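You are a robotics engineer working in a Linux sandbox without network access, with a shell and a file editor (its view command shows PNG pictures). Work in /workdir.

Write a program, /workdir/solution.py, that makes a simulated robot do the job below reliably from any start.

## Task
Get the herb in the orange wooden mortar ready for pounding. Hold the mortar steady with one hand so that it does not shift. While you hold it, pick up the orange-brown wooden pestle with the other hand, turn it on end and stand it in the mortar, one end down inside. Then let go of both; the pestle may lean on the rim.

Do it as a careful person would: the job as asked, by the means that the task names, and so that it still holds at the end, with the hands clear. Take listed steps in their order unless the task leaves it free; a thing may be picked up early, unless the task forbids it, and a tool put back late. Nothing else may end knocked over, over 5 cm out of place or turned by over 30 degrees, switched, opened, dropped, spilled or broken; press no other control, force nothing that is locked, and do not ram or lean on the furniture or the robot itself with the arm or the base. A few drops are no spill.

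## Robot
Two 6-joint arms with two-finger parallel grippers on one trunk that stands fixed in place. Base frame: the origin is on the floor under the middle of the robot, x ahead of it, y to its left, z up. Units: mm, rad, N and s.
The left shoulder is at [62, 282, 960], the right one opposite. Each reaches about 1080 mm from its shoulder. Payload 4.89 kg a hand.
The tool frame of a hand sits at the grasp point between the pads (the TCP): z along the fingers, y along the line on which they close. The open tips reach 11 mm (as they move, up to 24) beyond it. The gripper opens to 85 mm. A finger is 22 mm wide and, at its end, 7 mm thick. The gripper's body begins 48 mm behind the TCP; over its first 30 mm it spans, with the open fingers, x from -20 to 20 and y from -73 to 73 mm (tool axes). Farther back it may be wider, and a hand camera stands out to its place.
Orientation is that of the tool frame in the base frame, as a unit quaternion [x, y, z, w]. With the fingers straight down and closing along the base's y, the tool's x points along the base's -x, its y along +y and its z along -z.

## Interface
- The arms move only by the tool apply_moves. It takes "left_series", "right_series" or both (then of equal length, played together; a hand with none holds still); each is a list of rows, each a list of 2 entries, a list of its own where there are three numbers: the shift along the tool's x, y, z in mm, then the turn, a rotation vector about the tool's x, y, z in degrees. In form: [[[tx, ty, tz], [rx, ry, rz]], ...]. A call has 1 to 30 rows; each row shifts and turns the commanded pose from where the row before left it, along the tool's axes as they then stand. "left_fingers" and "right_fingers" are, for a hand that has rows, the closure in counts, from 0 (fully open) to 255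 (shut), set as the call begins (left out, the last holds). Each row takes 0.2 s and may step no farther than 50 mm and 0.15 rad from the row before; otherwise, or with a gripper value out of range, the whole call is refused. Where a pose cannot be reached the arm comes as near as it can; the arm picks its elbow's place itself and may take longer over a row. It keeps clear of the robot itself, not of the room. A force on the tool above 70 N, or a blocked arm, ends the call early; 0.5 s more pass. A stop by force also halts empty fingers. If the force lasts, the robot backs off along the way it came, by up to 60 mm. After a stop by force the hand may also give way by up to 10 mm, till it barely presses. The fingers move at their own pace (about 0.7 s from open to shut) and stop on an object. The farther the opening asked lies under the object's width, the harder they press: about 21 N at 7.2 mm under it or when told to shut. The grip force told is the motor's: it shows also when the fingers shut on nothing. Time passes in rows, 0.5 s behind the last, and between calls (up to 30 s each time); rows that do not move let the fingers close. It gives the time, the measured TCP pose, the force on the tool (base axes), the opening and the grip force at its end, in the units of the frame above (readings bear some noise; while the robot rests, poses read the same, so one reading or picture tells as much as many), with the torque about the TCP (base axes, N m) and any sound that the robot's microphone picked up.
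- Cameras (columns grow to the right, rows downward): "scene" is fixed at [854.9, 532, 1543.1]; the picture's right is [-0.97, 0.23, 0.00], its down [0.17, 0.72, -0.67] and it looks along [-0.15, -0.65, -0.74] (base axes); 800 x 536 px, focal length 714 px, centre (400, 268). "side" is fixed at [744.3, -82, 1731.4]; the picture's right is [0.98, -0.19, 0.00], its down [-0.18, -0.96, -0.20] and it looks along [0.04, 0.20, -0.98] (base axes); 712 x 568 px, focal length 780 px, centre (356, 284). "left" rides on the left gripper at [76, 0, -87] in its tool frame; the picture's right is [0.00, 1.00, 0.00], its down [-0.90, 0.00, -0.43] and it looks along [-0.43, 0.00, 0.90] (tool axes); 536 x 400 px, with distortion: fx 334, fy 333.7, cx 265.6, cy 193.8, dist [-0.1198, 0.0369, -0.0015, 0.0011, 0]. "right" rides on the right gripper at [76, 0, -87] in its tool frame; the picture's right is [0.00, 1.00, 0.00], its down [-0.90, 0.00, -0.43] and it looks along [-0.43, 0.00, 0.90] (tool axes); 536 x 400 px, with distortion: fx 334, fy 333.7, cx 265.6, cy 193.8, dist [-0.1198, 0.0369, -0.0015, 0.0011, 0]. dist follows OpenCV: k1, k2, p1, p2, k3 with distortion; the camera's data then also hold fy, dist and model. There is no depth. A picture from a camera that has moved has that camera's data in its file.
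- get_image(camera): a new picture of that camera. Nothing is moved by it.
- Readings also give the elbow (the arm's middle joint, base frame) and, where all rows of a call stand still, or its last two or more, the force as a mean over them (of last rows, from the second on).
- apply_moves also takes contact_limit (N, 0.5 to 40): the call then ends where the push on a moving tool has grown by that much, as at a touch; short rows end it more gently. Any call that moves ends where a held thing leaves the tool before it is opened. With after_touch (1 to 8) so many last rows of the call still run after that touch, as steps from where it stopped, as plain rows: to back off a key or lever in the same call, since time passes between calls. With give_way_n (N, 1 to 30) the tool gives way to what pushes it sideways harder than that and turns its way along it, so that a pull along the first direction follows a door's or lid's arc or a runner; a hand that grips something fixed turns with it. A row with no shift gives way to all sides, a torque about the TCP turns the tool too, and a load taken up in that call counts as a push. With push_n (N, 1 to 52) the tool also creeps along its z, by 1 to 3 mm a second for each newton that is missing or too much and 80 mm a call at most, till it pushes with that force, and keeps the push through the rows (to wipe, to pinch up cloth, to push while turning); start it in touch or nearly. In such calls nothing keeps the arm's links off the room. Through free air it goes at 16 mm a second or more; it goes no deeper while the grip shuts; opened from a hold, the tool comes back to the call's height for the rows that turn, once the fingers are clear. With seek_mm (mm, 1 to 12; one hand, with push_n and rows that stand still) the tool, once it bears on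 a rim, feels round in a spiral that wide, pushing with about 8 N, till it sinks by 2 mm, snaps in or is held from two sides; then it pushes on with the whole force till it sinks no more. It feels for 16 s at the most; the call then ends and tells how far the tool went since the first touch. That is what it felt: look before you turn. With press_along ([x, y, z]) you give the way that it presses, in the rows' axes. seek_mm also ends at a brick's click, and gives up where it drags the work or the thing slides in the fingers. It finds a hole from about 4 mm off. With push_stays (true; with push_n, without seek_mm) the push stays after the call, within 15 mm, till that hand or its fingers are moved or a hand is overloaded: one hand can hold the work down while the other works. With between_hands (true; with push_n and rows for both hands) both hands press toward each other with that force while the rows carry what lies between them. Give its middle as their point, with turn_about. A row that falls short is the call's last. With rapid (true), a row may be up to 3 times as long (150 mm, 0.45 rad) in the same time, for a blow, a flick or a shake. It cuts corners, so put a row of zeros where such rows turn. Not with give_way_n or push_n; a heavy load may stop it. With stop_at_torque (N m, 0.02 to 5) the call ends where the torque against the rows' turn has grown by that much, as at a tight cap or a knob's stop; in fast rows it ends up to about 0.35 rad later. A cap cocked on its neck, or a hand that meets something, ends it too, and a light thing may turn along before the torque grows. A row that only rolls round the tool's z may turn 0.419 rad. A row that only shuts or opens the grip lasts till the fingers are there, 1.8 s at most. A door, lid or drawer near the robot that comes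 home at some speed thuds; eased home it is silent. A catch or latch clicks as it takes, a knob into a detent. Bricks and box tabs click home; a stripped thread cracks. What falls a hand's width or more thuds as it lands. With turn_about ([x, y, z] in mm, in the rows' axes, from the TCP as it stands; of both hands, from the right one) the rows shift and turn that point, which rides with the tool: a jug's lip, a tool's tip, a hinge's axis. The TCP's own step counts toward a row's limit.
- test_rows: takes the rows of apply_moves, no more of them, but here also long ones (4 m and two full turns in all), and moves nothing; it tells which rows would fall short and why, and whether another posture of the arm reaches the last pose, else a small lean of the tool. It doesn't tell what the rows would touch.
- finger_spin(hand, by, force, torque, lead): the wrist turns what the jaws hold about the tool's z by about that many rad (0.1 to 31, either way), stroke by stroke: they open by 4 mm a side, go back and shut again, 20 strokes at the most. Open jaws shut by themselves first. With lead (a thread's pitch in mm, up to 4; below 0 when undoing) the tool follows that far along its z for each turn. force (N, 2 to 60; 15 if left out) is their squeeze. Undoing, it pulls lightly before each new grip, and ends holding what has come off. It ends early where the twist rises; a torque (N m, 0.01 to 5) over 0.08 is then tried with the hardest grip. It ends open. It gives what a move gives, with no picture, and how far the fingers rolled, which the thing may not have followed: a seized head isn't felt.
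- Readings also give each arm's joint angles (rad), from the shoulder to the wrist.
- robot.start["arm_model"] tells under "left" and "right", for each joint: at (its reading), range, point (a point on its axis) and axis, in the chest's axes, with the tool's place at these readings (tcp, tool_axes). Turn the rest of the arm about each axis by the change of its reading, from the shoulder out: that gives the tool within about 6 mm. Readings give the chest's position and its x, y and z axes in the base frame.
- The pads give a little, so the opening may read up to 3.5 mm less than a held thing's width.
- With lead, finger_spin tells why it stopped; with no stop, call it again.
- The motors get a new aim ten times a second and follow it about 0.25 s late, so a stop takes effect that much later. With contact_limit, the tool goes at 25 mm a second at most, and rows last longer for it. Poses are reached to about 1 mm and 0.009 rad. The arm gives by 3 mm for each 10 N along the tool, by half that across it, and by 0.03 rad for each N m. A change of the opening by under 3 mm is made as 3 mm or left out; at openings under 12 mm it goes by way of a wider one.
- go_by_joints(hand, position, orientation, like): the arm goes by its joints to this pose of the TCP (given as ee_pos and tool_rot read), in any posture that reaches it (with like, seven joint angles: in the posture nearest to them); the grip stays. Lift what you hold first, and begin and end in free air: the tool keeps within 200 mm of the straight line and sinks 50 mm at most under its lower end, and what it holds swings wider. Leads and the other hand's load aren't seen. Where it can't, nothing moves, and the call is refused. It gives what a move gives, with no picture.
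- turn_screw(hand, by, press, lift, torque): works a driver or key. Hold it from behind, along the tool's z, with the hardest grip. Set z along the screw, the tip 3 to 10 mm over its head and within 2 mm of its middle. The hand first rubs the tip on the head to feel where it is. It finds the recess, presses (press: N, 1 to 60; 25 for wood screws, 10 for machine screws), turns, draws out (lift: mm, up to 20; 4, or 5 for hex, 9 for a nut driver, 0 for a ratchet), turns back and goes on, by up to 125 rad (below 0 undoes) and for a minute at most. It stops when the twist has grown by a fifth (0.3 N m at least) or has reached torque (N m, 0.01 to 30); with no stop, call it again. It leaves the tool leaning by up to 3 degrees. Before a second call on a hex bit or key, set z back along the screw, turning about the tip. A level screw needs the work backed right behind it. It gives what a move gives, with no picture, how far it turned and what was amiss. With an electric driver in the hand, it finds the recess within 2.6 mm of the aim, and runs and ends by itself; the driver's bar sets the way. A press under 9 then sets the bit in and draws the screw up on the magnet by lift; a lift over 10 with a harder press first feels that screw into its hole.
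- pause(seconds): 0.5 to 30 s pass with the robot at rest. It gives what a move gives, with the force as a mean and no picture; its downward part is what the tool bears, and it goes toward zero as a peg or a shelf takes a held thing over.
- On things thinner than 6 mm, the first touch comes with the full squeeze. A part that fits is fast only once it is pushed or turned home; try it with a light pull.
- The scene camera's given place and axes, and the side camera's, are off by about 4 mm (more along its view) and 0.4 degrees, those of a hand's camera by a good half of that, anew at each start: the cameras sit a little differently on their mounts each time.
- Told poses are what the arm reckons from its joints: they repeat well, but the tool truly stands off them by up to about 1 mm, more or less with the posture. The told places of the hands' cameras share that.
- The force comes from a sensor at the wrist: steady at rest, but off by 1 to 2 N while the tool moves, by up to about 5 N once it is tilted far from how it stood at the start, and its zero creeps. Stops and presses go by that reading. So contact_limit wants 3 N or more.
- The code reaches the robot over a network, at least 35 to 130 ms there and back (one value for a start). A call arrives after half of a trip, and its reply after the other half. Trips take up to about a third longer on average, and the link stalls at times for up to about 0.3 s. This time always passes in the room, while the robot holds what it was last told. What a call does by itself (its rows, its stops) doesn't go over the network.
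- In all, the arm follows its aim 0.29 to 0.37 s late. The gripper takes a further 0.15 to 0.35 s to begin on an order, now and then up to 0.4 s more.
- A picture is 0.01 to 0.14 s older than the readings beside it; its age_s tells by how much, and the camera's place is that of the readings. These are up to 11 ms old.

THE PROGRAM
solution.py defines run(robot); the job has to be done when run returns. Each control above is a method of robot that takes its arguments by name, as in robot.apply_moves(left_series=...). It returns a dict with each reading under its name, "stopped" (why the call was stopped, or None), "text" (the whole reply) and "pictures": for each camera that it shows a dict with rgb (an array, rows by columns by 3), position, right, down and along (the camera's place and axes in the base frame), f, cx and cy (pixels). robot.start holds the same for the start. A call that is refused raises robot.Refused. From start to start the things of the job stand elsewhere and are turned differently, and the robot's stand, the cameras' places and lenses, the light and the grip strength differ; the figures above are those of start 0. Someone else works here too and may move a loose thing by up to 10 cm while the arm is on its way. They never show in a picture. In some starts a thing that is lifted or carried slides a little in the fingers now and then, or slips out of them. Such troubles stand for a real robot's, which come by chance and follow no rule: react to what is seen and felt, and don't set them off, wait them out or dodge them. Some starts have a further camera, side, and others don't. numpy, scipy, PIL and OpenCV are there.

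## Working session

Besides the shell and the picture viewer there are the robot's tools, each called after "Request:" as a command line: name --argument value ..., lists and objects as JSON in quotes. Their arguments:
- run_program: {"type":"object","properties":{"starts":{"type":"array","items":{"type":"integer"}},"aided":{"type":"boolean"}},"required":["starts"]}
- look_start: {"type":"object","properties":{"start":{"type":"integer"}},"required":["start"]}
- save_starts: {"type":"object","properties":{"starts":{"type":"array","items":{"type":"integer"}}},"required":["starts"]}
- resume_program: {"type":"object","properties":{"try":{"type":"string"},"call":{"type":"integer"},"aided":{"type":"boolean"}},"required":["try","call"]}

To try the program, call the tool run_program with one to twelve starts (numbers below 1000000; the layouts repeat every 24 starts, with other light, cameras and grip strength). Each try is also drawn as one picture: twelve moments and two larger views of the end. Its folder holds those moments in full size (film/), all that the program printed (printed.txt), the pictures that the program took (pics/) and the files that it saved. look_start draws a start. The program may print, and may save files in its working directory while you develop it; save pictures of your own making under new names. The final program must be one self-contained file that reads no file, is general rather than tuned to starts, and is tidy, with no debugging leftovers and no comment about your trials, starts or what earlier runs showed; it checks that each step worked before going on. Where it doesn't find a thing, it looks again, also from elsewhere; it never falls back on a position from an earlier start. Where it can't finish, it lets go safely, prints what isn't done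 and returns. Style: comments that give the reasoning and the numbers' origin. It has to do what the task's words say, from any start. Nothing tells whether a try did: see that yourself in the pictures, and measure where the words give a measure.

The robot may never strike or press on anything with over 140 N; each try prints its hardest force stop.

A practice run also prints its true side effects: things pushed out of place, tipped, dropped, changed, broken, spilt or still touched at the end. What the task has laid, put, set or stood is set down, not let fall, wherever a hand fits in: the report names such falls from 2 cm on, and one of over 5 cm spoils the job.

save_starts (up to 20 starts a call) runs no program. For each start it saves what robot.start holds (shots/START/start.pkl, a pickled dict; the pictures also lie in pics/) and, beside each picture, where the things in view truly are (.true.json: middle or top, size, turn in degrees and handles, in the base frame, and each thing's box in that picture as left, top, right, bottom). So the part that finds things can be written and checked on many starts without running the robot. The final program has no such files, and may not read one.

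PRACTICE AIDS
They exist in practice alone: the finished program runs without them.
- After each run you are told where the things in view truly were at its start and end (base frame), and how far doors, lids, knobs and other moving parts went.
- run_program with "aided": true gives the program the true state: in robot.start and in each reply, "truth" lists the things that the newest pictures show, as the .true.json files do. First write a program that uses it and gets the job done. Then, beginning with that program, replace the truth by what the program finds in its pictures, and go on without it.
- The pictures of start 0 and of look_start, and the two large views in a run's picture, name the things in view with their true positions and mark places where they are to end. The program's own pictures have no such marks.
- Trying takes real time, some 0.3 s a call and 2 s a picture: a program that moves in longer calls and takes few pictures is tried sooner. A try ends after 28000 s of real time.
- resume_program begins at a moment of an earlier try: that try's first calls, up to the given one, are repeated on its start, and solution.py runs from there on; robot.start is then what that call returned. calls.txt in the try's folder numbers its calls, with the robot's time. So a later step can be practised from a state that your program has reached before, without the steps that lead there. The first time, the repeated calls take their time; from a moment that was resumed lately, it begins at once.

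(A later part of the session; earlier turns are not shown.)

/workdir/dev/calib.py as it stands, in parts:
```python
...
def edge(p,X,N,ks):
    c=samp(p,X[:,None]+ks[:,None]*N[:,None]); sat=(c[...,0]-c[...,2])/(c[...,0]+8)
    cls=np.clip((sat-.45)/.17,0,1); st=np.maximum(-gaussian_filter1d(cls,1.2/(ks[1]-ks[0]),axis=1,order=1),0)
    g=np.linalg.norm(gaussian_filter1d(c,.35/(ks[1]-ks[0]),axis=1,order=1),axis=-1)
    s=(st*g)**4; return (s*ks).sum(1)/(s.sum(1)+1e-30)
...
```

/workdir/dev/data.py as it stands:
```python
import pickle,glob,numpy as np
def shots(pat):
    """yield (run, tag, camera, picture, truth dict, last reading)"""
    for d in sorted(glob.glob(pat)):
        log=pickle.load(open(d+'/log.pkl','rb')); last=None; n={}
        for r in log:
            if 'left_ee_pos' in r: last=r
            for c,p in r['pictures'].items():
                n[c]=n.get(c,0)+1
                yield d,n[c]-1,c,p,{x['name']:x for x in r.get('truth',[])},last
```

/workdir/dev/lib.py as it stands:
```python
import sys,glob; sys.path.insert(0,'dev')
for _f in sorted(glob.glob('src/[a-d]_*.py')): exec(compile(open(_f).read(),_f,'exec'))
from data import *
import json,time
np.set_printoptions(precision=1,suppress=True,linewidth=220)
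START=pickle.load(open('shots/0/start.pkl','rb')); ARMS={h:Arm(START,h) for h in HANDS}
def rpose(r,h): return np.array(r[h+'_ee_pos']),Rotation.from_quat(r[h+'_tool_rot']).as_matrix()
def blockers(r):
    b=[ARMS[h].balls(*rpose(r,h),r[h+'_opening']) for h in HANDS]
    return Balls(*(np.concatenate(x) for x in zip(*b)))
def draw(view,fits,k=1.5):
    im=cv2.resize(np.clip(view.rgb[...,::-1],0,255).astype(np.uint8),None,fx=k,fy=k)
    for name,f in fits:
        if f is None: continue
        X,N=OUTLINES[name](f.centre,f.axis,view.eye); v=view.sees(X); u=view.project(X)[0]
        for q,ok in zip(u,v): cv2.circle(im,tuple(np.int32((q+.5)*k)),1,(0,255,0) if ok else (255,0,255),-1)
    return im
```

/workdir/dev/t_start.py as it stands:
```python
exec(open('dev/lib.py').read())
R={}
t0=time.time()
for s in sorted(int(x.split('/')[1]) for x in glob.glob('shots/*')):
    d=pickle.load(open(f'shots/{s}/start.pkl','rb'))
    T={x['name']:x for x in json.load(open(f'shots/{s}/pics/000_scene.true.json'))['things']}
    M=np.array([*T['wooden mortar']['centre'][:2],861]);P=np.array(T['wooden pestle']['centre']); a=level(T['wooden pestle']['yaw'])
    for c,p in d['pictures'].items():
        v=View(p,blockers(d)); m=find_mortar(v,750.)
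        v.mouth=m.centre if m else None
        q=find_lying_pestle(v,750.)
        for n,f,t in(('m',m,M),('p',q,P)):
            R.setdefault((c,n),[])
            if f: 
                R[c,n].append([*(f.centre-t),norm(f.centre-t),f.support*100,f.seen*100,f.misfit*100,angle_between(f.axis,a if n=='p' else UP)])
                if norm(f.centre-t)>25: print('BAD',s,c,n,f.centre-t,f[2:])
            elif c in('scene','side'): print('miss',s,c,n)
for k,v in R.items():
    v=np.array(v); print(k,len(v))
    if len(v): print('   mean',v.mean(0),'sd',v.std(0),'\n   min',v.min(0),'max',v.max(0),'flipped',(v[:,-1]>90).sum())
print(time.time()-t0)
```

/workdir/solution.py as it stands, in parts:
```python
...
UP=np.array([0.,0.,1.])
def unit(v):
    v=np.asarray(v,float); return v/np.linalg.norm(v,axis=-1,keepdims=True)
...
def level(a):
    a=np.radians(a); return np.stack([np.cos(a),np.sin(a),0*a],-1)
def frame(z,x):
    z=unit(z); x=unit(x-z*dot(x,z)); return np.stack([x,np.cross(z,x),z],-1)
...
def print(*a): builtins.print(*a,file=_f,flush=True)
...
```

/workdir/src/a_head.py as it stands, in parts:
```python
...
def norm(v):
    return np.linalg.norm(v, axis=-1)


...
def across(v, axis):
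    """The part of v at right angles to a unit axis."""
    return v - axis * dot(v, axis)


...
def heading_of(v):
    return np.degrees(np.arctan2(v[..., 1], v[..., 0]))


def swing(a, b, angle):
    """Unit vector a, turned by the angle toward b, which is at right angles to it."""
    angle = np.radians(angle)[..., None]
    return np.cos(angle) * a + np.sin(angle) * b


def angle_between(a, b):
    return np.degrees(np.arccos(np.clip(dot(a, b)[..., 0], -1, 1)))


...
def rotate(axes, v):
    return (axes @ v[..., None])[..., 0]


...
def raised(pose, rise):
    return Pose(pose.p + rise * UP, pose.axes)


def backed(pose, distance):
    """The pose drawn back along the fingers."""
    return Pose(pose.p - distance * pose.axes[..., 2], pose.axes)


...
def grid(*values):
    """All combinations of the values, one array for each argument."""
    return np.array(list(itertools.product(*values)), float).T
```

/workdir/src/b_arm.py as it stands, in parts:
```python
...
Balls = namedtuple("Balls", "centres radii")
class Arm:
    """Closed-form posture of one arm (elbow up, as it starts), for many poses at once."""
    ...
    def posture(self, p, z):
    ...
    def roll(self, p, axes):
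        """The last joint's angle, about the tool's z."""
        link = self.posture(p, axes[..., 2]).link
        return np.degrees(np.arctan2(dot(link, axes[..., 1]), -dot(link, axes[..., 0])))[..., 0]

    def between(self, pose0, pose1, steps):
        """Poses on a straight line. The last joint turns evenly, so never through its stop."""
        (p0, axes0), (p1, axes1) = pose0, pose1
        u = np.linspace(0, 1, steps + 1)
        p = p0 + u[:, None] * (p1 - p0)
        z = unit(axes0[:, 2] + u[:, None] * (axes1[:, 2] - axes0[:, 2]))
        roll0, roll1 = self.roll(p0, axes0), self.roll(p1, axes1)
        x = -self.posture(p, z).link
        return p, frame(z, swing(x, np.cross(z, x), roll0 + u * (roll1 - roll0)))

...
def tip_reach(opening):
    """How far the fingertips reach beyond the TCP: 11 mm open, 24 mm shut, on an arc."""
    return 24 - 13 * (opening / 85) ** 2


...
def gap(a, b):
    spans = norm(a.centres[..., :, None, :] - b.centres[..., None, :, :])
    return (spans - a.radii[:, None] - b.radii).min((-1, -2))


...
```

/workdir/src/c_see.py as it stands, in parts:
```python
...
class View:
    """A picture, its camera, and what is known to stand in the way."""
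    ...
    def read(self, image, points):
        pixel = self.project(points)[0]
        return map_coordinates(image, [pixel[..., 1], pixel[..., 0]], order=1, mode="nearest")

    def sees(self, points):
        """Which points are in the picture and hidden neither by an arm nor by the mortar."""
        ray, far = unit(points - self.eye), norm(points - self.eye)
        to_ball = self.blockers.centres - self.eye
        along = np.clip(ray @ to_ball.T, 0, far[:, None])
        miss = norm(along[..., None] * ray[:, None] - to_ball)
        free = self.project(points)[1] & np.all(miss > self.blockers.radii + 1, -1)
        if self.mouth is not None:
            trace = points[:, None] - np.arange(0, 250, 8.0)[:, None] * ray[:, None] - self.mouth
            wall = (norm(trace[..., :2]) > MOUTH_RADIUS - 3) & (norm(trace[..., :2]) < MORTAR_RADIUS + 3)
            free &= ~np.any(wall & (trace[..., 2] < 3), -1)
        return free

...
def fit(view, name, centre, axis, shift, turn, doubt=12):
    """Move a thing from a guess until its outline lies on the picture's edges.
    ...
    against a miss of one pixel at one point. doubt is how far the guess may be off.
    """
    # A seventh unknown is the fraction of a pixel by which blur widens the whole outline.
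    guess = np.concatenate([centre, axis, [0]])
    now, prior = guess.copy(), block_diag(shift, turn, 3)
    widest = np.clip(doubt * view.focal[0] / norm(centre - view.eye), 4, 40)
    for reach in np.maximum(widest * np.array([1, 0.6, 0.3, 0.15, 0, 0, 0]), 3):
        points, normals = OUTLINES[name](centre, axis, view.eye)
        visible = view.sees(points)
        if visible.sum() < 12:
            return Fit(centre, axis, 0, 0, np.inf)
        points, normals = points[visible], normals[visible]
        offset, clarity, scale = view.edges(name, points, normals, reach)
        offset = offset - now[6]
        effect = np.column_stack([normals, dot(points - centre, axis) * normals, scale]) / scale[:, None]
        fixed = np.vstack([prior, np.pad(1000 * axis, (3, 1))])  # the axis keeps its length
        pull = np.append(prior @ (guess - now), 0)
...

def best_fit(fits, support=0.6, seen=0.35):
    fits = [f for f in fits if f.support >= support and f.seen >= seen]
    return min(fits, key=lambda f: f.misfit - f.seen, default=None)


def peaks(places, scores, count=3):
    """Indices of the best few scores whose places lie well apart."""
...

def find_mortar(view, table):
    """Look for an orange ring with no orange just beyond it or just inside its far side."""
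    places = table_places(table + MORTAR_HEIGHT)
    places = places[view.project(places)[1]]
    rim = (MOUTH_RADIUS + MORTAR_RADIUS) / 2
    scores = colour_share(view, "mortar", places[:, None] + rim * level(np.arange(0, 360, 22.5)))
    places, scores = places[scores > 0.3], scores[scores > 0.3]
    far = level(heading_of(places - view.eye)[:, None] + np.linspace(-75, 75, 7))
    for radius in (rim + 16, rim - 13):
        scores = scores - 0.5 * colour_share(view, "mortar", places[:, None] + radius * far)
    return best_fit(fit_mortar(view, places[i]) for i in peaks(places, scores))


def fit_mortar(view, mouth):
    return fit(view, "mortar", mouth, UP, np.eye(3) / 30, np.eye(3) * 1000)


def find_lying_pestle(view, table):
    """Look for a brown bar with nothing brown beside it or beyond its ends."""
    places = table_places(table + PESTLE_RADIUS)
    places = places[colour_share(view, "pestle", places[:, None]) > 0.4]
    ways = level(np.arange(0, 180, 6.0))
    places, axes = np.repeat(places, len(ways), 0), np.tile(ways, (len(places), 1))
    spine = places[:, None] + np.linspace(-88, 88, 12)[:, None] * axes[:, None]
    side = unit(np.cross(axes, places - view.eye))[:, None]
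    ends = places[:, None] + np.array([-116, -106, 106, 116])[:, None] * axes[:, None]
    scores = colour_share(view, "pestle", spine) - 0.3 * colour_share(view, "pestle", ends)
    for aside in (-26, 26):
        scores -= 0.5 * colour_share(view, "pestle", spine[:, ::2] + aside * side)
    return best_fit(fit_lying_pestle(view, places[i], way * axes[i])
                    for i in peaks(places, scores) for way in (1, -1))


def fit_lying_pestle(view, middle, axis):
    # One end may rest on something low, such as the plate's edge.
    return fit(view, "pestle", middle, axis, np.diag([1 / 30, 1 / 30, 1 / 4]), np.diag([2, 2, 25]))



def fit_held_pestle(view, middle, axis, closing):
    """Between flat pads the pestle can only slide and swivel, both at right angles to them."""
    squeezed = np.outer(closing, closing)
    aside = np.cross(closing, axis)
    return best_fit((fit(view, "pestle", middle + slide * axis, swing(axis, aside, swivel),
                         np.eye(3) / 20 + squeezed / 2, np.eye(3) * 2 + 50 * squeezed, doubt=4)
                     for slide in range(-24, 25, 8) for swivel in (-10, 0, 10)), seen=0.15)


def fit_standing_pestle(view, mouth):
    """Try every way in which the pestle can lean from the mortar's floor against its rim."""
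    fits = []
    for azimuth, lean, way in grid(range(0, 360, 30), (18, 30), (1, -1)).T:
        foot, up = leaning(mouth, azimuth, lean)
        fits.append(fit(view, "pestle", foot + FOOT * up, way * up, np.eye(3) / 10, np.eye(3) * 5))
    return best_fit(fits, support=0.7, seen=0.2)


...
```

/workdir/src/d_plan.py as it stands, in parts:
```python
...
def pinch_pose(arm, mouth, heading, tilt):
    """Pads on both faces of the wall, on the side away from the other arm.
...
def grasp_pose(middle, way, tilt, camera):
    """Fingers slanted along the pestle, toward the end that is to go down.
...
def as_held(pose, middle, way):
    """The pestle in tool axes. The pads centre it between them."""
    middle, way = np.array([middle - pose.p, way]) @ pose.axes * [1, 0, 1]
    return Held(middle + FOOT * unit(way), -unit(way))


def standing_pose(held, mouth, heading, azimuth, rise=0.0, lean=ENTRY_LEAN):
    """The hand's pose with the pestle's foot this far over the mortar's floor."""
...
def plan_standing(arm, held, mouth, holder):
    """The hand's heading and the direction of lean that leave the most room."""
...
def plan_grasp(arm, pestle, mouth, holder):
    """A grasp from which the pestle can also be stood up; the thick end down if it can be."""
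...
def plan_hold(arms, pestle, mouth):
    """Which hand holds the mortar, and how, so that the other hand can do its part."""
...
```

```bash
cd /workdir && cat > src/e_job.py <<'EOF'


# ---------------------------------------------------------------- acting

class Setback(Exception):
    """A step did not work, but it can be tried again."""


class Unfinished(Exception):
    """There is no way to go on."""


class Hand:
    """One arm and its gripper. All hands share the latest readings."""

    def __init__(self, robot, readings, name):
        self.robot, self.readings, self.name = robot, readings, name
        self.arm = Arm(robot.start, name)
        self.symmetry = 0

    @property
    def pose(self):
        return Pose(np.array(self.readings[f"{self.name}_ee_pos"], float),
                    Rotation.from_quat(self.readings[f"{self.name}_tool_rot"]).as_matrix())

    @property
    def opening(self):
        return self.readings[f"{self.name}_opening"]

    def grips(self, width):
        return abs(self.opening - width) < 6 and self.readings[f"{self.name}_grip_force"] > 5

    def balls(self):
        return self.arm.balls(*self.pose, self.opening)

    def centred(self, picture):
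        """The picture of this hand's camera, with the camera's sideways error taken out.

        The fingers mirror each other about the tool's middle. Convolving a row of the
        picture with itself tells how well it mirrors about each column.
        """
        grey = np.log(np.asarray(picture["rgb"], np.float32).mean(-1) + 20)
        fingers = grey[int(0.58 * len(grey)):int(0.83 * len(grey))]
        slopes = np.clip(cv2.Sobel(cv2.GaussianBlur(fingers, (0, 0), 1), cv2.CV_32F, 1, 0), -0.5, 0.5)
        self.symmetry = self.symmetry - sum(np.convolve(row, row) for row in slopes)
        aside = np.arange(len(self.symmetry)) / 2 - picture["cx"]
        aside = aside[np.argmax(self.symmetry * (np.abs(aside) < 15))]
        # The fingertips are 112 mm from the camera.
        error = np.clip(aside, -15, 15) * 112 / picture["f"] * np.array(picture["right"])
        return {**picture, "position": picture["position"] - error}

    def follow(self, p, axes, opening=None, touch=None):
        """Run through the poses, of which the first is the present one. False if stopped."""
        shifts = rotate(np.swapaxes(axes[:-1], 1, 2), np.diff(p, axis=0))
        turns = Rotation.from_matrix(np.swapaxes(axes[:-1], 1, 2) @ axes[1:]).as_rotvec(degrees=True)
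        rows = np.stack([shifts, turns], 1).tolist()
        options = {} if touch is None else {"contact_limit": touch}
        if opening is not None:
            options[f"{self.name}_fingers"] = round(255 * (1 - opening / 85))
        for first in range(0, len(rows), 30):
            reply = self.robot.apply_moves(**{f"{self.name}_series": rows[first:first + 30]}, **options)
            self.readings.update(reply)
            if reply["stopped"]:
                return False
        return True

    def glide(self, goal, step=35, **options):
        """Go straight to the pose, by at most step mm and 7 degrees a row. False if stopped."""
        here = self.pose
        turn = (angle_between(here.axes[:, 2], goal.axes[:, 2])
                + abs(self.arm.roll(*goal) - self.arm.roll(*here)))
        steps = max(norm(goal.p - here.p) / step, turn / 7, 1)
        return self.follow(*self.arm.between(here, goal, int(np.ceil(steps))), **options)

    def move(self, goal, **options):
        """Glide where nothing should be in the way, and make sure of having arrived."""
        for _ in range(2):
            if not self.glide(goal, **options):
                raise Setback(f"the {self.name} hand was {self.readings['stopped']}")
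            if norm(self.pose.p - goal.p) < 3:
                return
        raise Setback(f"the {self.name} hand fell short")

    def ease(self, goal, **options):
        """Move slowly among things, and stop at a touch."""
        self.move(goal, step=5, touch=6, **options)

    def feel(self, goal):
        """Creep toward the pose; True on a touch. The stop comes 0.3 s, or 2 mm, late."""
        return not self.glide(goal, step=1.3, touch=4)

    def travel(self, goal, height, **options):
        """Go up to the height, across, and down to the goal or as near as the arm reaches."""
        for p, axes in (self.pose, goal):
            waypoint = self.arm.within_reach(Pose(np.append(p[:2], max(p[2], height)), axes))
            if norm(waypoint.p - self.pose.p) > 3 or axes is goal.axes:
                self.move(waypoint, **(options if axes is goal.axes else {}))
        if goal.p[2] < height:
            self.ease(self.arm.within_reach(goal))

    def set_fingers(self, opening):
        self.glide(self.pose, opening=opening)

    def draw_back(self, height):
        """Leave along the fingers, which is the way that is always free, to above the height."""
        here = self.pose
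        if here.p[2] < height - 5:
            self.glide(self.arm.within_reach(backed(here, 70)), step=15)
            self.glide(self.arm.within_reach(raised(self.pose, max(height - self.pose.p[2], 0))))


class Job:
    def __init__(self, robot):
        self.robot = robot
        self.readings = dict(robot.start)
        self.hands = {name: Hand(robot, self.readings, name) for name in HANDS}
        self.fixed_cameras = [name for name in robot.start["pictures"] if name not in HANDS]
        self.table = USUAL_TABLE
        self.mouth = self.pestle = self.holder = self.picker = self.grasp = self.held = None

    @property
    def free_height(self):
        """A height for travelling, well over anything that stands on a kitchen table."""
        return self.table + 230

    # ------------------------------------------------------------ looking

    def view(self, camera, picture=None):
        picture = picture or self.robot.get_image(camera=camera)["pictures"][camera]
        if camera in HANDS:
            picture = self.hands[camera].centred(picture)
        arms = [hand.balls() for hand in self.hands.values()]
        return View(picture, Balls(*map(np.concatenate, zip(*arms))), self.mouth)

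    def see_mortar(self, view):
        found = find_mortar(view, self.table, self.mouth)
        if found:
            self.mouth = found.centre
            self.table = found.centre[2] - MORTAR_HEIGHT
        return bool(found)

    def see_pestle(self, view):
        found = find_lying_pestle(view, self.table, self.pestle)
        if found:
            self.pestle = found
        return bool(found)

    def views(self):
        """One new view after another: the fixed cameras, then the free hands from above."""
        for camera in self.fixed_cameras:
            yield self.view(camera)
        free = [hand for hand in self.hands.values() if not (hand.grips(ON_WALL) or hand.grips(ON_PESTLE))]
        for (ahead, aside), hand in itertools.product(((650, 280), (780, 150), (780, 400), (450, 280)), free):
            # From here the camera looks down ahead over a patch some 600 mm across.
            place = np.array([ahead, -aside * hand.arm.inward, self.free_height + 70])
            lookout = Pose(place, frame(swing(-UP, level(0), 5), -level(0)))
            others = [other.balls() for other in self.hands.values() if other is not hand]
            if gap(hand.arm.balls(*lookout, 85), *others) > 40:
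                hand.travel(lookout, self.free_height, opening=85)
                yield self.view(hand.name)

    def search(self, see, what, at_hand=()):
        if not any(see(view) for view in itertools.chain(at_hand, self.views())):
            raise Unfinished(f"the {what} is not to be seen")

    def survey(self):
        pictures = self.robot.start["pictures"]
        first = [self.view(camera, pictures[camera]) for camera in (*self.fixed_cameras, *HANDS)]
        self.search(self.see_mortar, "mortar", first)
        for view in first:
            view.mouth = self.mouth
        self.search(self.see_pestle, "pestle", first)

    def look_at_mortar(self, tolerance):
        """Correct the mortar's place with the holder's camera; it may have been moved."""
        before = self.mouth
        if not self.see_mortar(self.view(self.holder.name)):
            self.holder.draw_back(self.free_height)
            self.search(self.see_mortar, "mortar")
        elif norm(self.mouth - before) < tolerance:
            return
        raise Setback("the mortar is not where it was")

    def look_at_pestle(self, tolerance):
        before = self.pestle
        if not self.see_pestle(self.view(self.picker.name)):
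            self.picker.draw_back(self.free_height)
            self.search(self.see_pestle, "pestle")
        elif angle_between(self.pestle.axis, before.axis) < 15 and norm(self.pestle.centre - before.centre) < tolerance:
            return
        raise Setback("the pestle is not where it was")

    def look_at_grip(self, tolerance):
        """Follow a slide in the fingers. The fit alone places the foot to about 7 mm."""
        pose, held = self.picker.pose, self.held
        found = fit_held_pestle(self.view(self.picker.name), pose.p + pose.axes @ (held.foot + FOOT * held.up),
                                -self.grasp[0] * pose.axes @ held.up, pose.axes[:, 1])
        if found:
            seen = as_held(pose, found.centre, self.grasp[0] * found.axis)
            if norm(seen.foot - held.foot) > tolerance:
                print(f"The pestle has slid by {norm(seen.foot - held.foot):.0f} mm in the fingers.")
                self.held = seen
        return self.held is held

    def pestle_stands(self, hand):
        """Whether this hand's camera, or else a fixed one, shows the pestle in the mortar."""
        return any(find_standing_pestle(self.view(camera)) for camera in (hand.name, *self.fixed_cameras))

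    # ------------------------------------------------------------ the steps

    def hold_mortar(self):
        margin, plan = plan_hold({name: hand.arm for name, hand in self.hands.items()}, self.pestle, self.mouth)
        if margin <= 0:
            raise Unfinished("the two hands cannot reach mortar and pestle together")
        self.holder, self.picker = self.hands[plan[0]], self.hands[plan[1]]
        hand, (heading, tilt) = self.holder, plan[2:]

        def pinch():
            return pinch_pose(hand.arm, self.mouth, heading, tilt)

        # The first look is from 250 mm, steeply; the second from just above the pinch.
        lookout = Pose(self.mouth + 130 * UP - 70 * level(heading), frame(swing(-UP, level(heading), 20), -UP))
        hand.travel(lookout, self.free_height, opening=85)
        self.look_at_mortar(tolerance=40)
        hand.move(Pose(pinch().p + 65 * UP - 30 * level(heading), pinch().axes), opening=AROUND_WALL)
        self.look_at_mortar(tolerance=8)
        hand.move(raised(pinch(), 45))
        hand.ease(pinch())
        hand.set_fingers(0)
        if not hand.grips(ON_WALL):
            hand.set_fingers(AROUND_WALL)
            raise Setback("the fingers did not close on the mortar's wall")

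    def pick_pestle(self):
        hand = self.picker
        margin, self.grasp = plan_grasp(hand.arm, self.pestle, self.mouth, self.holder.balls())
        if margin <= 0:
            raise Unfinished("the pestle lies where the free hand cannot take it")
        end, tilt, camera = self.grasp

        def grasp():
            return grasp_pose(self.pestle.centre, end * self.pestle.axis, tilt, camera)

        hand.travel(raised(grasp(), 120), self.free_height, opening=AROUND_PESTLE)
        self.look_at_pestle(tolerance=30)
        hand.ease(raised(grasp(), 45))
        self.look_at_pestle(tolerance=8)
        # The tips have only 3 mm to spare, so the table's height is felt, not seen.
        hand.ease(raised(grasp(), 6))
        if hand.feel(raised(grasp(), -14)):
            tips = hand.pose.p[2] - np.abs(hand.pose.axes[2]) @ [11, 0, tip_reach(hand.opening)]
            if tips > self.table + 8:
                raise Setback("a finger met something beside the pestle")
            self.pestle = self.pestle._replace(centre=np.append(self.pestle.centre[:2], tips + PESTLE_RADIUS))
        hand.move(grasp())
        hand.set_fingers(0)
        if not hand.grips(ON_PESTLE):
            hand.set_fingers(AROUND_PESTLE)
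            raise Setback("the fingers did not close on the pestle")
        self.held = as_held(hand.pose, self.pestle.centre, end * self.pestle.axis)
        hand.move(raised(hand.pose, 50), step=15)

    def entry(self):
        """A plan for standing the pestle up as it is held now, and the pose above the mouth."""
        margin, plan = plan_standing(self.picker.arm, self.held, self.mouth, self.holder.balls())
        if margin <= 0:
            self.lay_pestle_back()
            raise Setback("there is no room to stand the pestle up from this grip")
        return plan, standing_pose(self.held, self.mouth, *plan, rise=ENTRY_RISE)

    def turn_on_end(self):
        """Turn 200 mm beside the mortar, so that the swinging end clears the holding hand."""
        hand, above = self.picker, self.entry()[1]
        beside = self.mouth + 200 * level(heading_of(self.mouth) - 90 * hand.arm.inward)
        spot = np.append(beside[:2], above.p[2])
        hand.travel(Pose(spot, hand.pose.axes), spot[2])
        hand.move(hand.arm.within_reach(Pose(spot, above.axes)))

    def stand_pestle(self, tolerance):
        hand = self.picker
        self.look_at_grip(tolerance)
        for _ in range(3):
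            plan, above = self.entry()
            hand.move(above, step=25)
            if self.look_at_grip(tolerance):
                break

        def standing(rise, lean=ENTRY_LEAN):
            return standing_pose(self.held, self.mouth, *plan, rise, lean)

        # The floor is felt for from 18 mm above it. A touch far from it was not the floor.
        touched = not hand.glide(standing(18), step=5, touch=5) or hand.feel(standing(-18))
        rise = hand.pose.p[2] - standing(0).p[2]
        if not (touched and abs(rise) < 12 and hand.grips(ON_PESTLE) and self.holder.grips(ON_WALL)):
            if hand.grips(ON_PESTLE):
                hand.glide(above, step=10)
            raise Setback("the pestle did not come down on the mortar's floor")
        # Take the push off, then lean it nearly onto the rim, so that it has no way to fall.
        hand.glide(standing(rise + 1))
        poses = [hand.pose] + [standing(rise + 1, lean) for lean in np.linspace(ENTRY_LEAN, RESTING_LEAN, 12)]
        hand.follow(*map(np.array, zip(*poses)), touch=4)
        for opening in (ON_PESTLE + 6, AROUND_PESTLE):
            hand.set_fingers(opening)

    def do(self):
        """Work through the steps. After a setback, go on from how things then are."""
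        self.survey()
        for attempt in range(ATTEMPTS):
            try:
                if not (self.holder and self.holder.grips(ON_WALL)):
                    self.lay_pestle_back()
                    self.hold_mortar()
                if not self.picker.grips(ON_PESTLE):
                    self.pick_pestle()
                self.turn_on_end()
                self.stand_pestle(tolerance=9)
                self.picker.draw_back(self.picker.pose.p[2] + 50)
                if self.pestle_stands(self.picker):
                    return
                raise Setback("the pestle does not stand in the mortar")
            except Setback as setback:
                print(f"Setback: {setback}.")
                for hand in self.hands.values():
                    if not (hand.grips(ON_WALL) or hand.grips(ON_PESTLE)):
                        hand.draw_back(self.free_height)
        raise Unfinished("too many setbacks")

    def lay_pestle_back(self):
        """If the pestle is in the hand, set it down where it lay."""
        hand = self.picker
        if hand and hand.grips(ON_PESTLE):
            grasp = grasp_pose(self.pestle.centre, self.grasp[0] * self.pestle.axis, *self.grasp[1:])
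            height = self.free_height + 60
            hand.travel(Pose(np.append(grasp.p[:2], height), hand.pose.axes), height)
            hand.travel(raised(grasp, 60), height)
            hand.feel(raised(grasp, -5))
            hand.set_fingers(AROUND_PESTLE)
            hand.draw_back(self.free_height)

    def let_go(self):
        """Open whatever is shut and take both hands well away."""
        if self.holder and self.holder.grips(ON_WALL):
            self.holder.set_fingers(AROUND_WALL - 2)
        for hand in filter(None, (self.picker, self.holder)):
            hand.draw_back(self.free_height)
            hand.glide(hand.arm.within_reach(backed(hand.pose, 60)))


ATTEMPTS = 12


def run(robot):
    job = Job(robot)
    try:
        job.do()
    except (Unfinished, Setback, robot.Refused) as trouble:
        print(f"Not done: the pestle does not stand in the mortar, because {trouble}.")
        job.lay_pestle_back()
        job.let_go()
        return
    job.let_go()
    if job.pestle_stands(job.holder):
        print("Done: the pestle stands in the mortar and both hands are clear.")
    else:
        print("Not sure: the pestle stood in the mortar, but the last look does not show it there.")
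EOF
python - <<'EOF'
s=open('/workdir/src/b_arm.py').read()
s=s.replace('''    def between(self''','''    def within_reach(self, pose):
        """The pose, drawn in toward the shoulder if it would stretch the arm."""
        short = max(15 - self.posture(pose.p, pose.axes[:, 2]).slack, 0)
        return Pose(pose.p - 1.1 * short * unit(across(pose.p - self.shoulder, UP)), pose.axes)

    def between(self''')
open('/workdir/src/b_arm.py','w').write(s)
s=open('/workdir/src/c_see.py').read()
s=s.replace('''    def sees(self, points):
        """Which points are in the picture and hidden neither by an arm nor by the mortar."""''','''    def sees(self, name, points):
        """Which points of a thing are in the picture, hidden by no arm and not by the mortar."""''')
s=s.replace("        if self.mouth is not None:\n            trace","        if name != \"mortar\" and self.mouth is not None:\n            trace")
s=s.replace("view.sees(points)","view.sees(name, points)")
s=s.replace("def find_mortar(view, table):","def find_mortar(view, table, last=None):")
s=s.replace('''    return best_fit(fit_mortar(view, places[i]) for i in peaks(places, scores))


def fit_mortar(view, mouth):
    return fit(view, "mortar", mouth, UP, np.eye(3) / 30, np.eye(3) * 1000)
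''','''    guesses = [places[i] for i in peaks(places, scores)] + ([] if last is None else [last])
    return best_fit(fit(view, "mortar", mouth, UP, np.eye(3) / 30, np.eye(3) * 1000) for mouth in guesses)
''')
s=s.replace("def find_lying_pestle(view, table):","def find_lying_pestle(view, table, last=None):")
old=s[s.index("    return best_fit(fit_lying_pestle("):s.index("def fit_held_pestle")]
s=s.replace(old,'''    guesses = [(places[i], axes[i]) for i in peaks(places, scores)] + ([last[:2]] if last else [])
    # It lies on the table, though one end may rest on something low, such as a plate's edge.
    return best_fit(fit(view, "pestle", np.append(middle[:2], table + PESTLE_RADIUS), end * axis,
                        np.diag([1 / 30, 1 / 30, 1 / 2]), np.diag([2, 2, 25]))
                    for middle, axis in guesses for end in (1, -1))


''')
s=s.replace("def best_fit(fits, support=0.6, seen=0.35):","def best_fit(fits, support=0.72, seen=0.35):")
s=s.replace("best_fit((fit(view, \"pestle\", middle + slide","best_fit((fit(view, \"pestle\", middle + slide").replace("for swivel in (-10, 0, 10)), seen=0.15)","for swivel in (-10, 0, 10)), support=0.65)")
old=s[s.index("def fit_standing_pestle"):]
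s=s.replace(old,'''def find_standing_pestle(view):
    """Try the ways in which the pestle can lean from the mortar's floor against its rim."""
    fits = []
    for azimuth, lean, end in grid(range(0, 360, 30), (18, 30), (1, -1)).T:
        up = swing(UP, level(azimuth), lean)
        on_rim = view.mouth + (MOUTH_RADIUS - PESTLE_RADIUS / up[2]) * level(azimuth)
        middle = on_rim + (FOOT - (MORTAR_DEPTH - PESTLE_RADIUS) / up[2]) * up
        found = fit(view, "pestle", middle, end * up, np.eye(3) / 10, np.eye(3) * 5)
        foot = found.centre - FOOT * end * found.axis - view.mouth
        if norm(foot[:2]) < MOUTH_RADIUS - 10 and abs(foot[2] + MORTAR_DEPTH - PESTLE_RADIUS) < 25:
            fits.append(found)
    return best_fit(fits, seen=0.25)
''')
open('/workdir/src/c_see.py','w').write(s)
s=open('/workdir/dev/lib.py').read()
s=s.replace("view.sees(X)","view.sees(name,X)").replace("[a-d]_*","[a-e]_*")
open('/workdir/dev/lib.py','w').write(s)
EOF
cat > dev/trace.py <<'EOF'


# ---- development recorder (not part of the final program)
_run = run
def run(robot):
    import pickle, time, traceback, builtins
    np.set_printoptions(precision=1, suppress=True, linewidth=220)
    log, out = [robot.start], open('out.txt', 'w')
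    def say(*a): builtins.print(*a, file=out, flush=True)
    def both(*a): builtins.print(*a); say('>>', *a)
    globals()['print'] = both
    class Rec:
        start, Refused = robot.start, robot.Refused
        def __getattr__(self, k):
            def call(**kw):
                r = getattr(robot, k)(**kw); log.append(r)
                if k == 'apply_moves':
                    h = 'left' if 'left_series' in kw else 'right'
                    say(len(log) - 1, traceback.extract_stack()[-5].name + '/' + traceback.extract_stack()[-4].name, h, len(kw[h + '_series']), 't', r['time_s'], r[h + '_ee_pos'], 'F', r['left_wrist_force'], r['right_wrist_force'], 'o', r['left_opening'], r['right_opening'], (r['stopped'] or '')[:90], [q for q in r if 'reach' in q])
                else:
                    say(len(log) - 1, k, kw, [(x['name'], x['centre'], x['yaw'], x['tilt']) for x in r.get('truth', []) if 'wooden' in x['name']])
                return r
            return call
    for name in ('find_mortar', 'find_lying_pestle', 'fit_held_pestle', 'find_standing_pestle', 'as_held'):
        def wrap(f, name=name):
            def g(*a, **k):
                r = f(*a, **k)
                if name != 'as_held' or traceback.extract_stack()[-2].name != 'plans':
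                    say('    ', name, r and [np.round(x, 2).tolist() for x in r])
                return r
            return g
        globals()[name] = wrap(globals()[name])
    try:
        _run(Rec())
    finally:
        pickle.dump(log, open('log.pkl', 'wb'))
EOF
cat > dev/build.sh <<'EOF'
#!/bin/bash
cd /workdir
if [ "$1" = dev ]; then cat src/[a-e]_*.py dev/trace.py $2 > solution.py; else cat src/[a-e]_*.py > solution.py; fi
python -c "import ast;ast.parse(open('solution.py').read())" && wc -l solution.py
EOF
chmod +x dev/build.sh; dev/build.sh dev; python dev/t_start.py | grep -v "^BAD.*left"
```

```text
998 solution.py
('scene', 'm') 40
   mean [-0.7 -1.6  2.6  8.5 98.8 98.8 25.7  0. ] sd [4.8 4.8 5.6 3.7 2.5 2.5 7.5 0. ] 
   min [-18.5 -10.6 -13.2   1.8  88.2  88.2  14.8   0. ] max [  6.8   6.7  15.   23.  100.  100.   48.5   0. ] flipped 0
('scene', 'p') 40
   mean [-0.8  0.  -0.4  7.1 98.8 97.9 17.1  2.5] sd [5.6 5.8 0.5 4.  1.8 3.8 4.3 1.5] 
   min [-18.5  -8.8  -1.5   2.   92.6  82.1   9.5   0.2] max [  9.5  13.3   0.5  18.7 100.  100.   31.1   5.6] flipped 0
('right', 'm') 9
   mean [-2.  -2.4 -0.4  5.4 94.3 64.6 33.7  0. ] sd [ 3.   1.5  3.9  2.7  7.5 23.4 12.4  0. ] 
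   min [-6.4 -5.1 -5.   2.3 75.5 35.1 23.5  0. ] max [  3.2  -0.5   8.8  11.3 100.  100.   65.8   0. ] flipped 0
('right', 'p') 5
   mean [-1.9 -2.3 -0.1  4.9 94.9 52.8 37.7  1.5] sd [ 2.7  3.   0.4  1.3  3.8 16.  13.3  0.7] 
   min [-6.5 -4.4 -0.5  3.6 91.1 35.2 19.   0.3] max [  1.    3.8   0.6   7.3 100.   78.1  60.6   2.4] flipped 0
('left', 'm') 1
   mean [ -5.1   5.7   1.9   7.9 100.   44.    9.5   0. ] sd [0. 0. 0. 0. 0. 0. 0. 0.] 
   min [ -5.1   5.7   1.9   7.9 100.   44.    9.5   0. ] max [ -5.1   5.7   1.9   7.9 100.   44.    9.5   0. ] flipped 0
('left', 'p') 28
   mean [ 2.1 -1.1 -0.3  4.5 98.  80.5 25.9  1.2] sd [ 3.7  2.5  0.3  2.3  3.9 21.6  8.9  0.9] 
   min [-6.1 -5.8 -1.1  0.7 81.5 37.7 16.9  0.1] max [  8.3   2.8   0.3   9.  100.  100.   59.9   3.9] flipped 0
('side', 'm') 40
   mean [-0.2 -0.4  1.5  4.7 99.7 99.7 18.4  0. ] sd [2.8 2.2 3.1 1.8 0.8 0.8 4.4 0. ] 
   min [-5.  -4.6 -4.9  1.2 95.8 95.8 11.6  0. ] max [  7.    4.3   8.1   9.3 100.  100.   31.2   0. ] flipped 0
('side', 'p') 40
   mean [ 0.1 -0.7 -0.3  3.6 99.7 99.3 14.2  1.5] sd [3.  2.5 0.2 1.6 0.5 1.7 1.6 0.7] 
   min [-5.7 -5.3 -0.7  0.6 98.6 90.8 10.6  0.3] max [  7.6   5.    0.2   7.9 100.  100.   18.7   3.2] flipped 0
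41.35992622375488
```

Request:
run_program --starts '[0,3]' --aided true

```text
start 0: the program ran to its end; ended at 76 s after 40 calls; force stops 0; side effects: none; picture: runs/007_start0/film.png
truly, at the start (base frame, mm): wooden mortar middle [896.0, -74.0, 805.0], turned -90.0 degrees; wooden pestle middle [913.0, 127.0, 766.0], turned 16.0 degrees; mortar top [896.0, -74.0, 776.0], turned -90.0 degrees; sealer plug middle [625.0, -179.0, 654.0], turned 0.0 degrees; spare plastic liner sheet middle [865.0, 521.0, 749.0], its own corners [[755.0, 606.0, 749.0], [755.0, 436.0, 749.0], [975.0, 436.0, 750.0], [975.0, 606.0, 749.0]], 100% lying open; sealer power key middle [968.0, -152.0, 770.0], slid to -0.0 (shut 0.0, open 2.0)
truly, at the end (base frame, mm): wooden mortar middle [896.0, -75.0, 805.0], turned -90.0 degrees; wooden pestle middle [905.0, -42.0, 870.0], turned -104.0 degrees; mortar top [896.0, -75.0, 776.0], turned -90.0 degrees; sealer power key middle [968.0, -152.0, 770.0], slid to -0.0 (shut 0.0, open 2.0); heat sealer middle [998.0, -131.0, 760.0], turned 24.0 degrees; sealer jaw middle [1006.0, -100.0, 760.0], turned to 14.7 degrees (shut 15.0, open 0.0); sealed sachet middle [1015.0, 265.0, 796.0], turned -94.0 degrees; sealed sachet middle [1014.0, 269.0, 797.0], turned -94.0 degrees; sealed sachet middle [1016.0, 273.0, 796.0], turned -94.0 degrees; sealed sachet middle [1016.0, 277.0, 797.0], turned -94.0 degrees; sealed sachet middle [1013.0, 287.0, 797.0], turned -94.0 degrees; sealed sachet middle [1016.0, 282.0, 797.0], turned -94.0 degrees; scale tare key middle [997.0, -51.0, 762.0], slid to -0.0 (shut 0.0, open 1.0); sealed sachet middle [1014.0, 291.0, 796.0], turned -94.0 degrees; sealed sachet middle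 [1013.0, 295.0, 797.0], turned -94.0 degrees; sealed sachet middle [1013.0, 299.0, 796.0], turned -94.0 degrees
truly, parts that move: sealer power key slides from 0 (shut) to 2 (open) mm: -0 at the start, -0 to -0 on the way, -0 at the end; scale tare key slides from 0 (shut) to 1 (open) mm: -0 at the start, -0 to -0 on the way, -0 at the end; sealer jaw turns from 15 (shut) to 0 (open) degrees: 14.7 at the start, 14.7 to 14.7 on the way, 14.7 at the end; scale power key slides from 0 (shut) to 1 (open) mm: -0 at the start, -0 to -0 on the way, -0 at the end
Done: the pestle stands in the mortar and both hands are clear.

start 3: the program ran to its end; ended at 75 s after 40 calls; force stops 0; side effects: none; picture: runs/007_start3/film.png
truly, at the start (base frame, mm): wooden mortar middle [896.0, -74.0, 805.0], turned -90.0 degrees; wooden pestle middle [913.0, 127.0, 766.0], turned 16.0 degrees; mortar top [896.0, -74.0, 776.0], turned -90.0 degrees; sealer plug middle [625.0, -179.0, 654.0], turned 0.0 degrees; leaf bucket middle [993.0, -390.0, 758.0], turned -90.0 degrees
truly, at the end (base frame, mm): wooden mortar middle [895.0, -76.0, 805.0], turned -90.0 degrees; wooden pestle middle [905.0, -52.0, 858.0], turned -105.0 degrees; mortar top [895.0, -76.0, 776.0], turned -90.0 degrees; sealer power key middle [968.0, -152.0, 770.0], slid to -0.0 (shut 0.0, open 2.0); heat sealer middle [998.0, -131.0, 760.0], turned 24.0 degrees; sealer jaw middle [1006.0, -100.0, 760.0], turned to 14.7 degrees (shut 15.0, open 0.0); sealed sachet middle [1015.0, 265.0, 796.0], turned -94.0 degrees; sealed sachet middle [1014.0, 269.0, 797.0], turned -94.0 degrees; sealed sachet middle [1016.0, 273.0, 796.0], turned -94.0 degrees; scale tare key middle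 [997.0, -51.0, 762.0], slid to -0.0 (shut 0.0, open 1.0); sealed sachet middle [1016.0, 277.0, 797.0], turned -94.0 degrees; sealed sachet middle [1013.0, 287.0, 797.0], turned -94.0 degrees; sealed sachet middle [1016.0, 282.0, 797.0], turned -94.0 degrees; sealed sachet middle [1014.0, 291.0, 796.0], turned -94.0 degrees; sealed sachet middle [1013.0, 295.0, 797.0], turned -94.0 degrees; sealed sachet middle [1013.0, 299.0, 796.0], turned -94.0 degrees
truly, parts that move: scale tare key slides from 0 (shut) to 1 (open) mm: -0 at the start, -0 to -0 on the way, -0 at the end; sealer jaw turns from 15 (shut) to 0 (open) degrees: 14.7 at the start, 14.7 to 14.7 on the way, 14.7 at the end; scale power key slides from 0 (shut) to 1 (open) mm: -0 at the start, -0 to -0 on the way, -0 at the end; sealer power key slides from 0 (shut) to 2 (open) mm: -0 at the start, -0 to -0 on the way, -0 at the end
Done: the pestle stands in the mortar and both hands are clear.
```

```bash
cd /workdir && cut -c1-260 runs/007_start3/out.txt; wc -l src/*
```

```text
     find_mortar [[887.13, -80.05, 873.95], [0.0, 0.0, 1.0], 1.0, 1.0, 0.34]
     find_lying_pestle [[902.79, 125.46, 778.54], [0.93, 0.37, -0.07], 0.99, 0.82, 0.19]
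1 travel/move right 8 t 3.0 [828.2, -116.6, 1003.7] F [0.3, 0.4, -0.5] [-0.2, 0.2, 0.1] o 85.1 85.1  []
2 get_image {'camera': 'right'} [('wooden mortar', [896.0, -74.0, 805.0], -90.0, 0), ('wooden pestle', [913.0, 127.0, 766.0], 16.0, 9)]
     find_mortar [[893.81, -75.61, 858.29], [-0.0, 0.0, 1.0], 0.99, 0.99, 0.29]
3 hold_mortar/move right 5 t 4.9 [893.8, -137.0, 921.2] F [0.6, 0.0, -0.1] [-0.9, 0.8, 0.4] o 85.1 35.6  []
4 get_image {'camera': 'right'} [('wooden mortar', [896.0, -74.0, 805.0], -90.0, 0), ('wooden pestle', [913.0, 127.0, 766.0], 16.0, 9)]
     find_mortar [[895.52, -74.36, 857.73], [-0.0, 0.0, 1.0], 0.94, 0.94, 0.52]
5 hold_mortar/move right 2 t 6.2 [921.0, -119.9, 899.5] F [0.9, 0.1, -0.3] [-1.4, 0.5, 1.0] o 85.1 35.6  []
6 ease/move right 9 t 8.7 [921.0, -120.0, 854.7] F [0.9, 0.2, -0.1] [-0.6, 0.7, 1.0] o 85.1 35.6  []
7 hold_mortar/set_fingers right 1 t 10.2 [920.7, -119.8, 855.1] F [0.7, 0.2, -0.3] [-1.3, 2.3, 2.5] o 85.1 17.5  []
8 travel/move left 28 t 16.6 [865.9, 110.3, 976.7] F [-1.8, -0.5, -0.6] [-0.9, 1.7, 3.1] o 54.5 17.5  []
9 ease/move left 14 t 20.1 [865.8, 110.8, 909.4] F [-1.8, -0.2, -0.4] [-0.6, 1.3, 3.9] o 54.5 17.5  []
10 get_image {'camera': 'left'} [('wooden mortar', [895.0, -75.0, 806.0], -89.0, 0), ('wooden pestle', [913.0, 127.0, 766.0], 16.0, 9)]
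     find_lying_pestle [[910.51, 127.62, 766.81], [0.96, 0.28, -0.0], 1.0, 1.0, 0.16]
11 ease/move left 18 t 24.8 [872.5, 116.1, 822.0] F [-1.5, -0.5, -0.9] [-1.3, 1.2, 3.5] o 54.5 17.5  []
12 get_image {'camera': 'left'} [('wooden mortar', [895.0, -75.0, 806.0], -89.0, 0), ('wooden pestle', [913.0, 127.0, 766.0], 16.0, 9)]
     find_lying_pestle [[911.28, 127.79, 766.07], [0.96, 0.28, 0.01], 1.0, 0.95, 0.24]
13 ease/move left 8 t 27.6 [872.6, 116.5, 782.9] F [-1.6, -0.7, -0.4] [-0.8, 0.9, 4.0] o 54.5 17.5  []
14 pick_pestle/feel left 16 t 30.6 [872.5, 116.3, 772.7] F [-1.1, -0.5, -0.6] [-0.7, 0.6, 2.6] o 54.5 17.2 stopped in row 12 (left hand): the force on the tool changed by as much as was asked; the  []
15 pick_pestle/move left 1 t 31.5 [873.2, 117.0, 778.3] F [-1.1, -0.8, -1.0] [-1.3, 0.3, 2.4] o 54.5 17.2  []
16 pick_pestle/set_fingers left 1 t 33.5 [873.1, 116.8, 778.6] F [-1.0, -1.0, -0.3] [-1.0, 0.4, 2.4] o 32.3 17.2  []
     as_held [[86.8, -0.0, 85.23], [-0.77, 0.0, -0.63]]
17 pick_pestle/move left 4 t 35.2 [872.9, 117.1, 828.7] F [-1.9, -0.2, -2.7] [-1.1, 0.1, 2.9] o 32.3 17.2  []
18 travel/move left 6 t 37.2 [873.0, 117.5, 1026.8] F [-1.2, -0.4, -2.0] [-1.2, 0.6, 2.4] o 32.3 17.2  []
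19 travel/move left 2 t 38.3 [911.8, 124.2, 1027.4] F [-1.9, 0.0, -1.9] [-0.8, 0.4, 3.3] o 32.3 17.2  []
20 turn_on_end/move left 25 t 44.0 [912.2, 124.2, 1027.1] F [1.8, 1.9, 0.2] [-1.5, 0.5, 3.4] o 32.3 17.2  []
21 get_image {'camera': 'left'} [('wooden mortar', [895.0, -75.0, 806.0], -90.0, 0), ('wooden pestle', [917.0, 107.0, 988.0], -103.0, 98)]
     fit_held_pestle [[917.39, 105.13, 990.74], [-0.06, -0.12, -0.99], 0.85, 0.59, 0.71]
     as_held [[86.61, 0.0, 83.91], [-0.81, -0.0, -0.59]]
22 stand_pestle/move left 6 t 46.5 [900.5, -24.8, 1028.0] F [1.9, 2.2, -0.2] [-1.1, 0.7, 3.2] o 32.3 17.2  []
23 get_image {'camera': 'left'} [('wooden mortar', [895.0, -75.0, 806.0], -90.0, 0), ('wooden pestle', [905.0, -43.0, 988.0], -103.0, 98)]
     fit_held_pestle [[905.55, -45.24, 990.78], [-0.06, -0.13, -0.99], 0.87, 0.63, 0.6]
     as_held [[86.43, 0.0, 85.91], [-0.8, -0.0, -0.6]]
24 do/stand_pestle left 21 t 51.9 [896.5, -35.0, 923.7] F [1.8, 1.7, -0.1] [-1.4, 0.5, 3.6] o 32.3 17.2  []
25 stand_pestle/feel left 27 t 55.1 [897.0, -36.0, 912.2] F [2.6, 1.8, 2.3] [-0.2, 0.2, 1.9] o 32.3 16.8 stopped in row 13 (left hand): the force on the tool changed by as much as was asked; the  []
26 do/stand_pestle left 1 t 55.9 [898.1, -36.7, 913.0] F [2.0, 2.1, -0.4] [-0.6, 0.4, 2.5] o 32.3 16.8  []
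27 run/do left 12 t 59.0 [900.7, -22.3, 908.8] F [1.6, 2.2, 0.3] [-1.2, 0.2, 2.3] o 32.3 16.8  []
28 stand_pestle/set_fingers left 1 t 60.9 [900.6, -22.4, 908.8] F [1.5, 2.1, 1.2] [-0.8, 0.5, 1.9] o 38.9 16.8  []
29 stand_pestle/set_fingers left 1 t 62.2 [900.6, -22.4, 908.8] F [1.5, 2.3, 1.1] [-0.8, 0.6, 1.9] o 53.5 16.8  []
30 do/draw_back left 5 t 63.8 [875.4, 35.3, 940.1] F [2.3, 2.1, 1.0] [-1.5, 0.6, 1.7] o 53.5 16.8  []
31 do/draw_back left 1 t 64.7 [875.5, 35.0, 959.0] F [2.1, 2.5, 0.6] [-1.4, 0.9, 1.6] o 53.5 16.8  []
32 get_image {'camera': 'left'} [('wooden mortar', [895.0, -75.0, 806.0], -90.0, 1), ('wooden pestle', [904.0, -42.0, 871.0], -103.0, 106)]
     find_standing_pestle [[903.68, -42.4, 873.9], [-0.08, -0.3, -0.95], 0.97, 0.63, 0.49]
33 let_go/set_fingers right 1 t 67.0 [920.0, -120.2, 856.3] F [2.1, 2.4, 0.6] [-1.1, 0.6, 0.2] o 53.5 34.3  []
34 let_go/draw_back left 5 t 68.7 [851.0, 92.6, 990.3] F [1.9, 1.9, 0.9] [-0.7, 0.7, 0.5] o 53.5 34.3  []
35 let_go/draw_back left 1 t 69.6 [850.9, 92.5, 990.4] F [2.1, 1.8, 1.1] [-0.7, 0.9, 0.5] o 53.5 34.3  []
36 run/let_go left 2 t 70.7 [829.7, 142.1, 1016.6] F [2.5, 2.0, 2.0] [-0.6, 0.8, 0.3] o 53.5 34.3  []
37 let_go/draw_back right 5 t 72.4 [877.4, -149.0, 903.5] F [1.9, 2.0, 1.6] [-0.5, 0.9, 0.6] o 53.5 34.3  []
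38 let_go/draw_back right 3 t 73.7 [877.9, -149.0, 976.6] F [1.9, 2.2, 1.4] [-1.0, 0.7, 0.5] o 53.5 34.3  []
39 run/let_go right 2 t 74.9 [841.1, -173.1, 1017.1] F [2.0, 2.2, 1.3] [-1.0, 1.0, 1.0] o 53.5 34.3  []
40 get_image {'camera': 'right'} [('wooden mortar', [895.0, -76.0, 805.0], -90.0, 0), ('wooden pestle', [905.0, -52.0, 858.0], -105.0, 122)]
     find_standing_pestle [[908.03, -48.49, 853.48], [-0.13, -0.57, -0.81], 0.73, 0.52, 0.77]
>> Done: the pestle stands in the mortar and both hands are clear.
  115 src/a_head.py
  116 src/b_arm.py
  237 src/c_see.py
  129 src/d_plan.py
  365 src/e_job.py
  962 total
```

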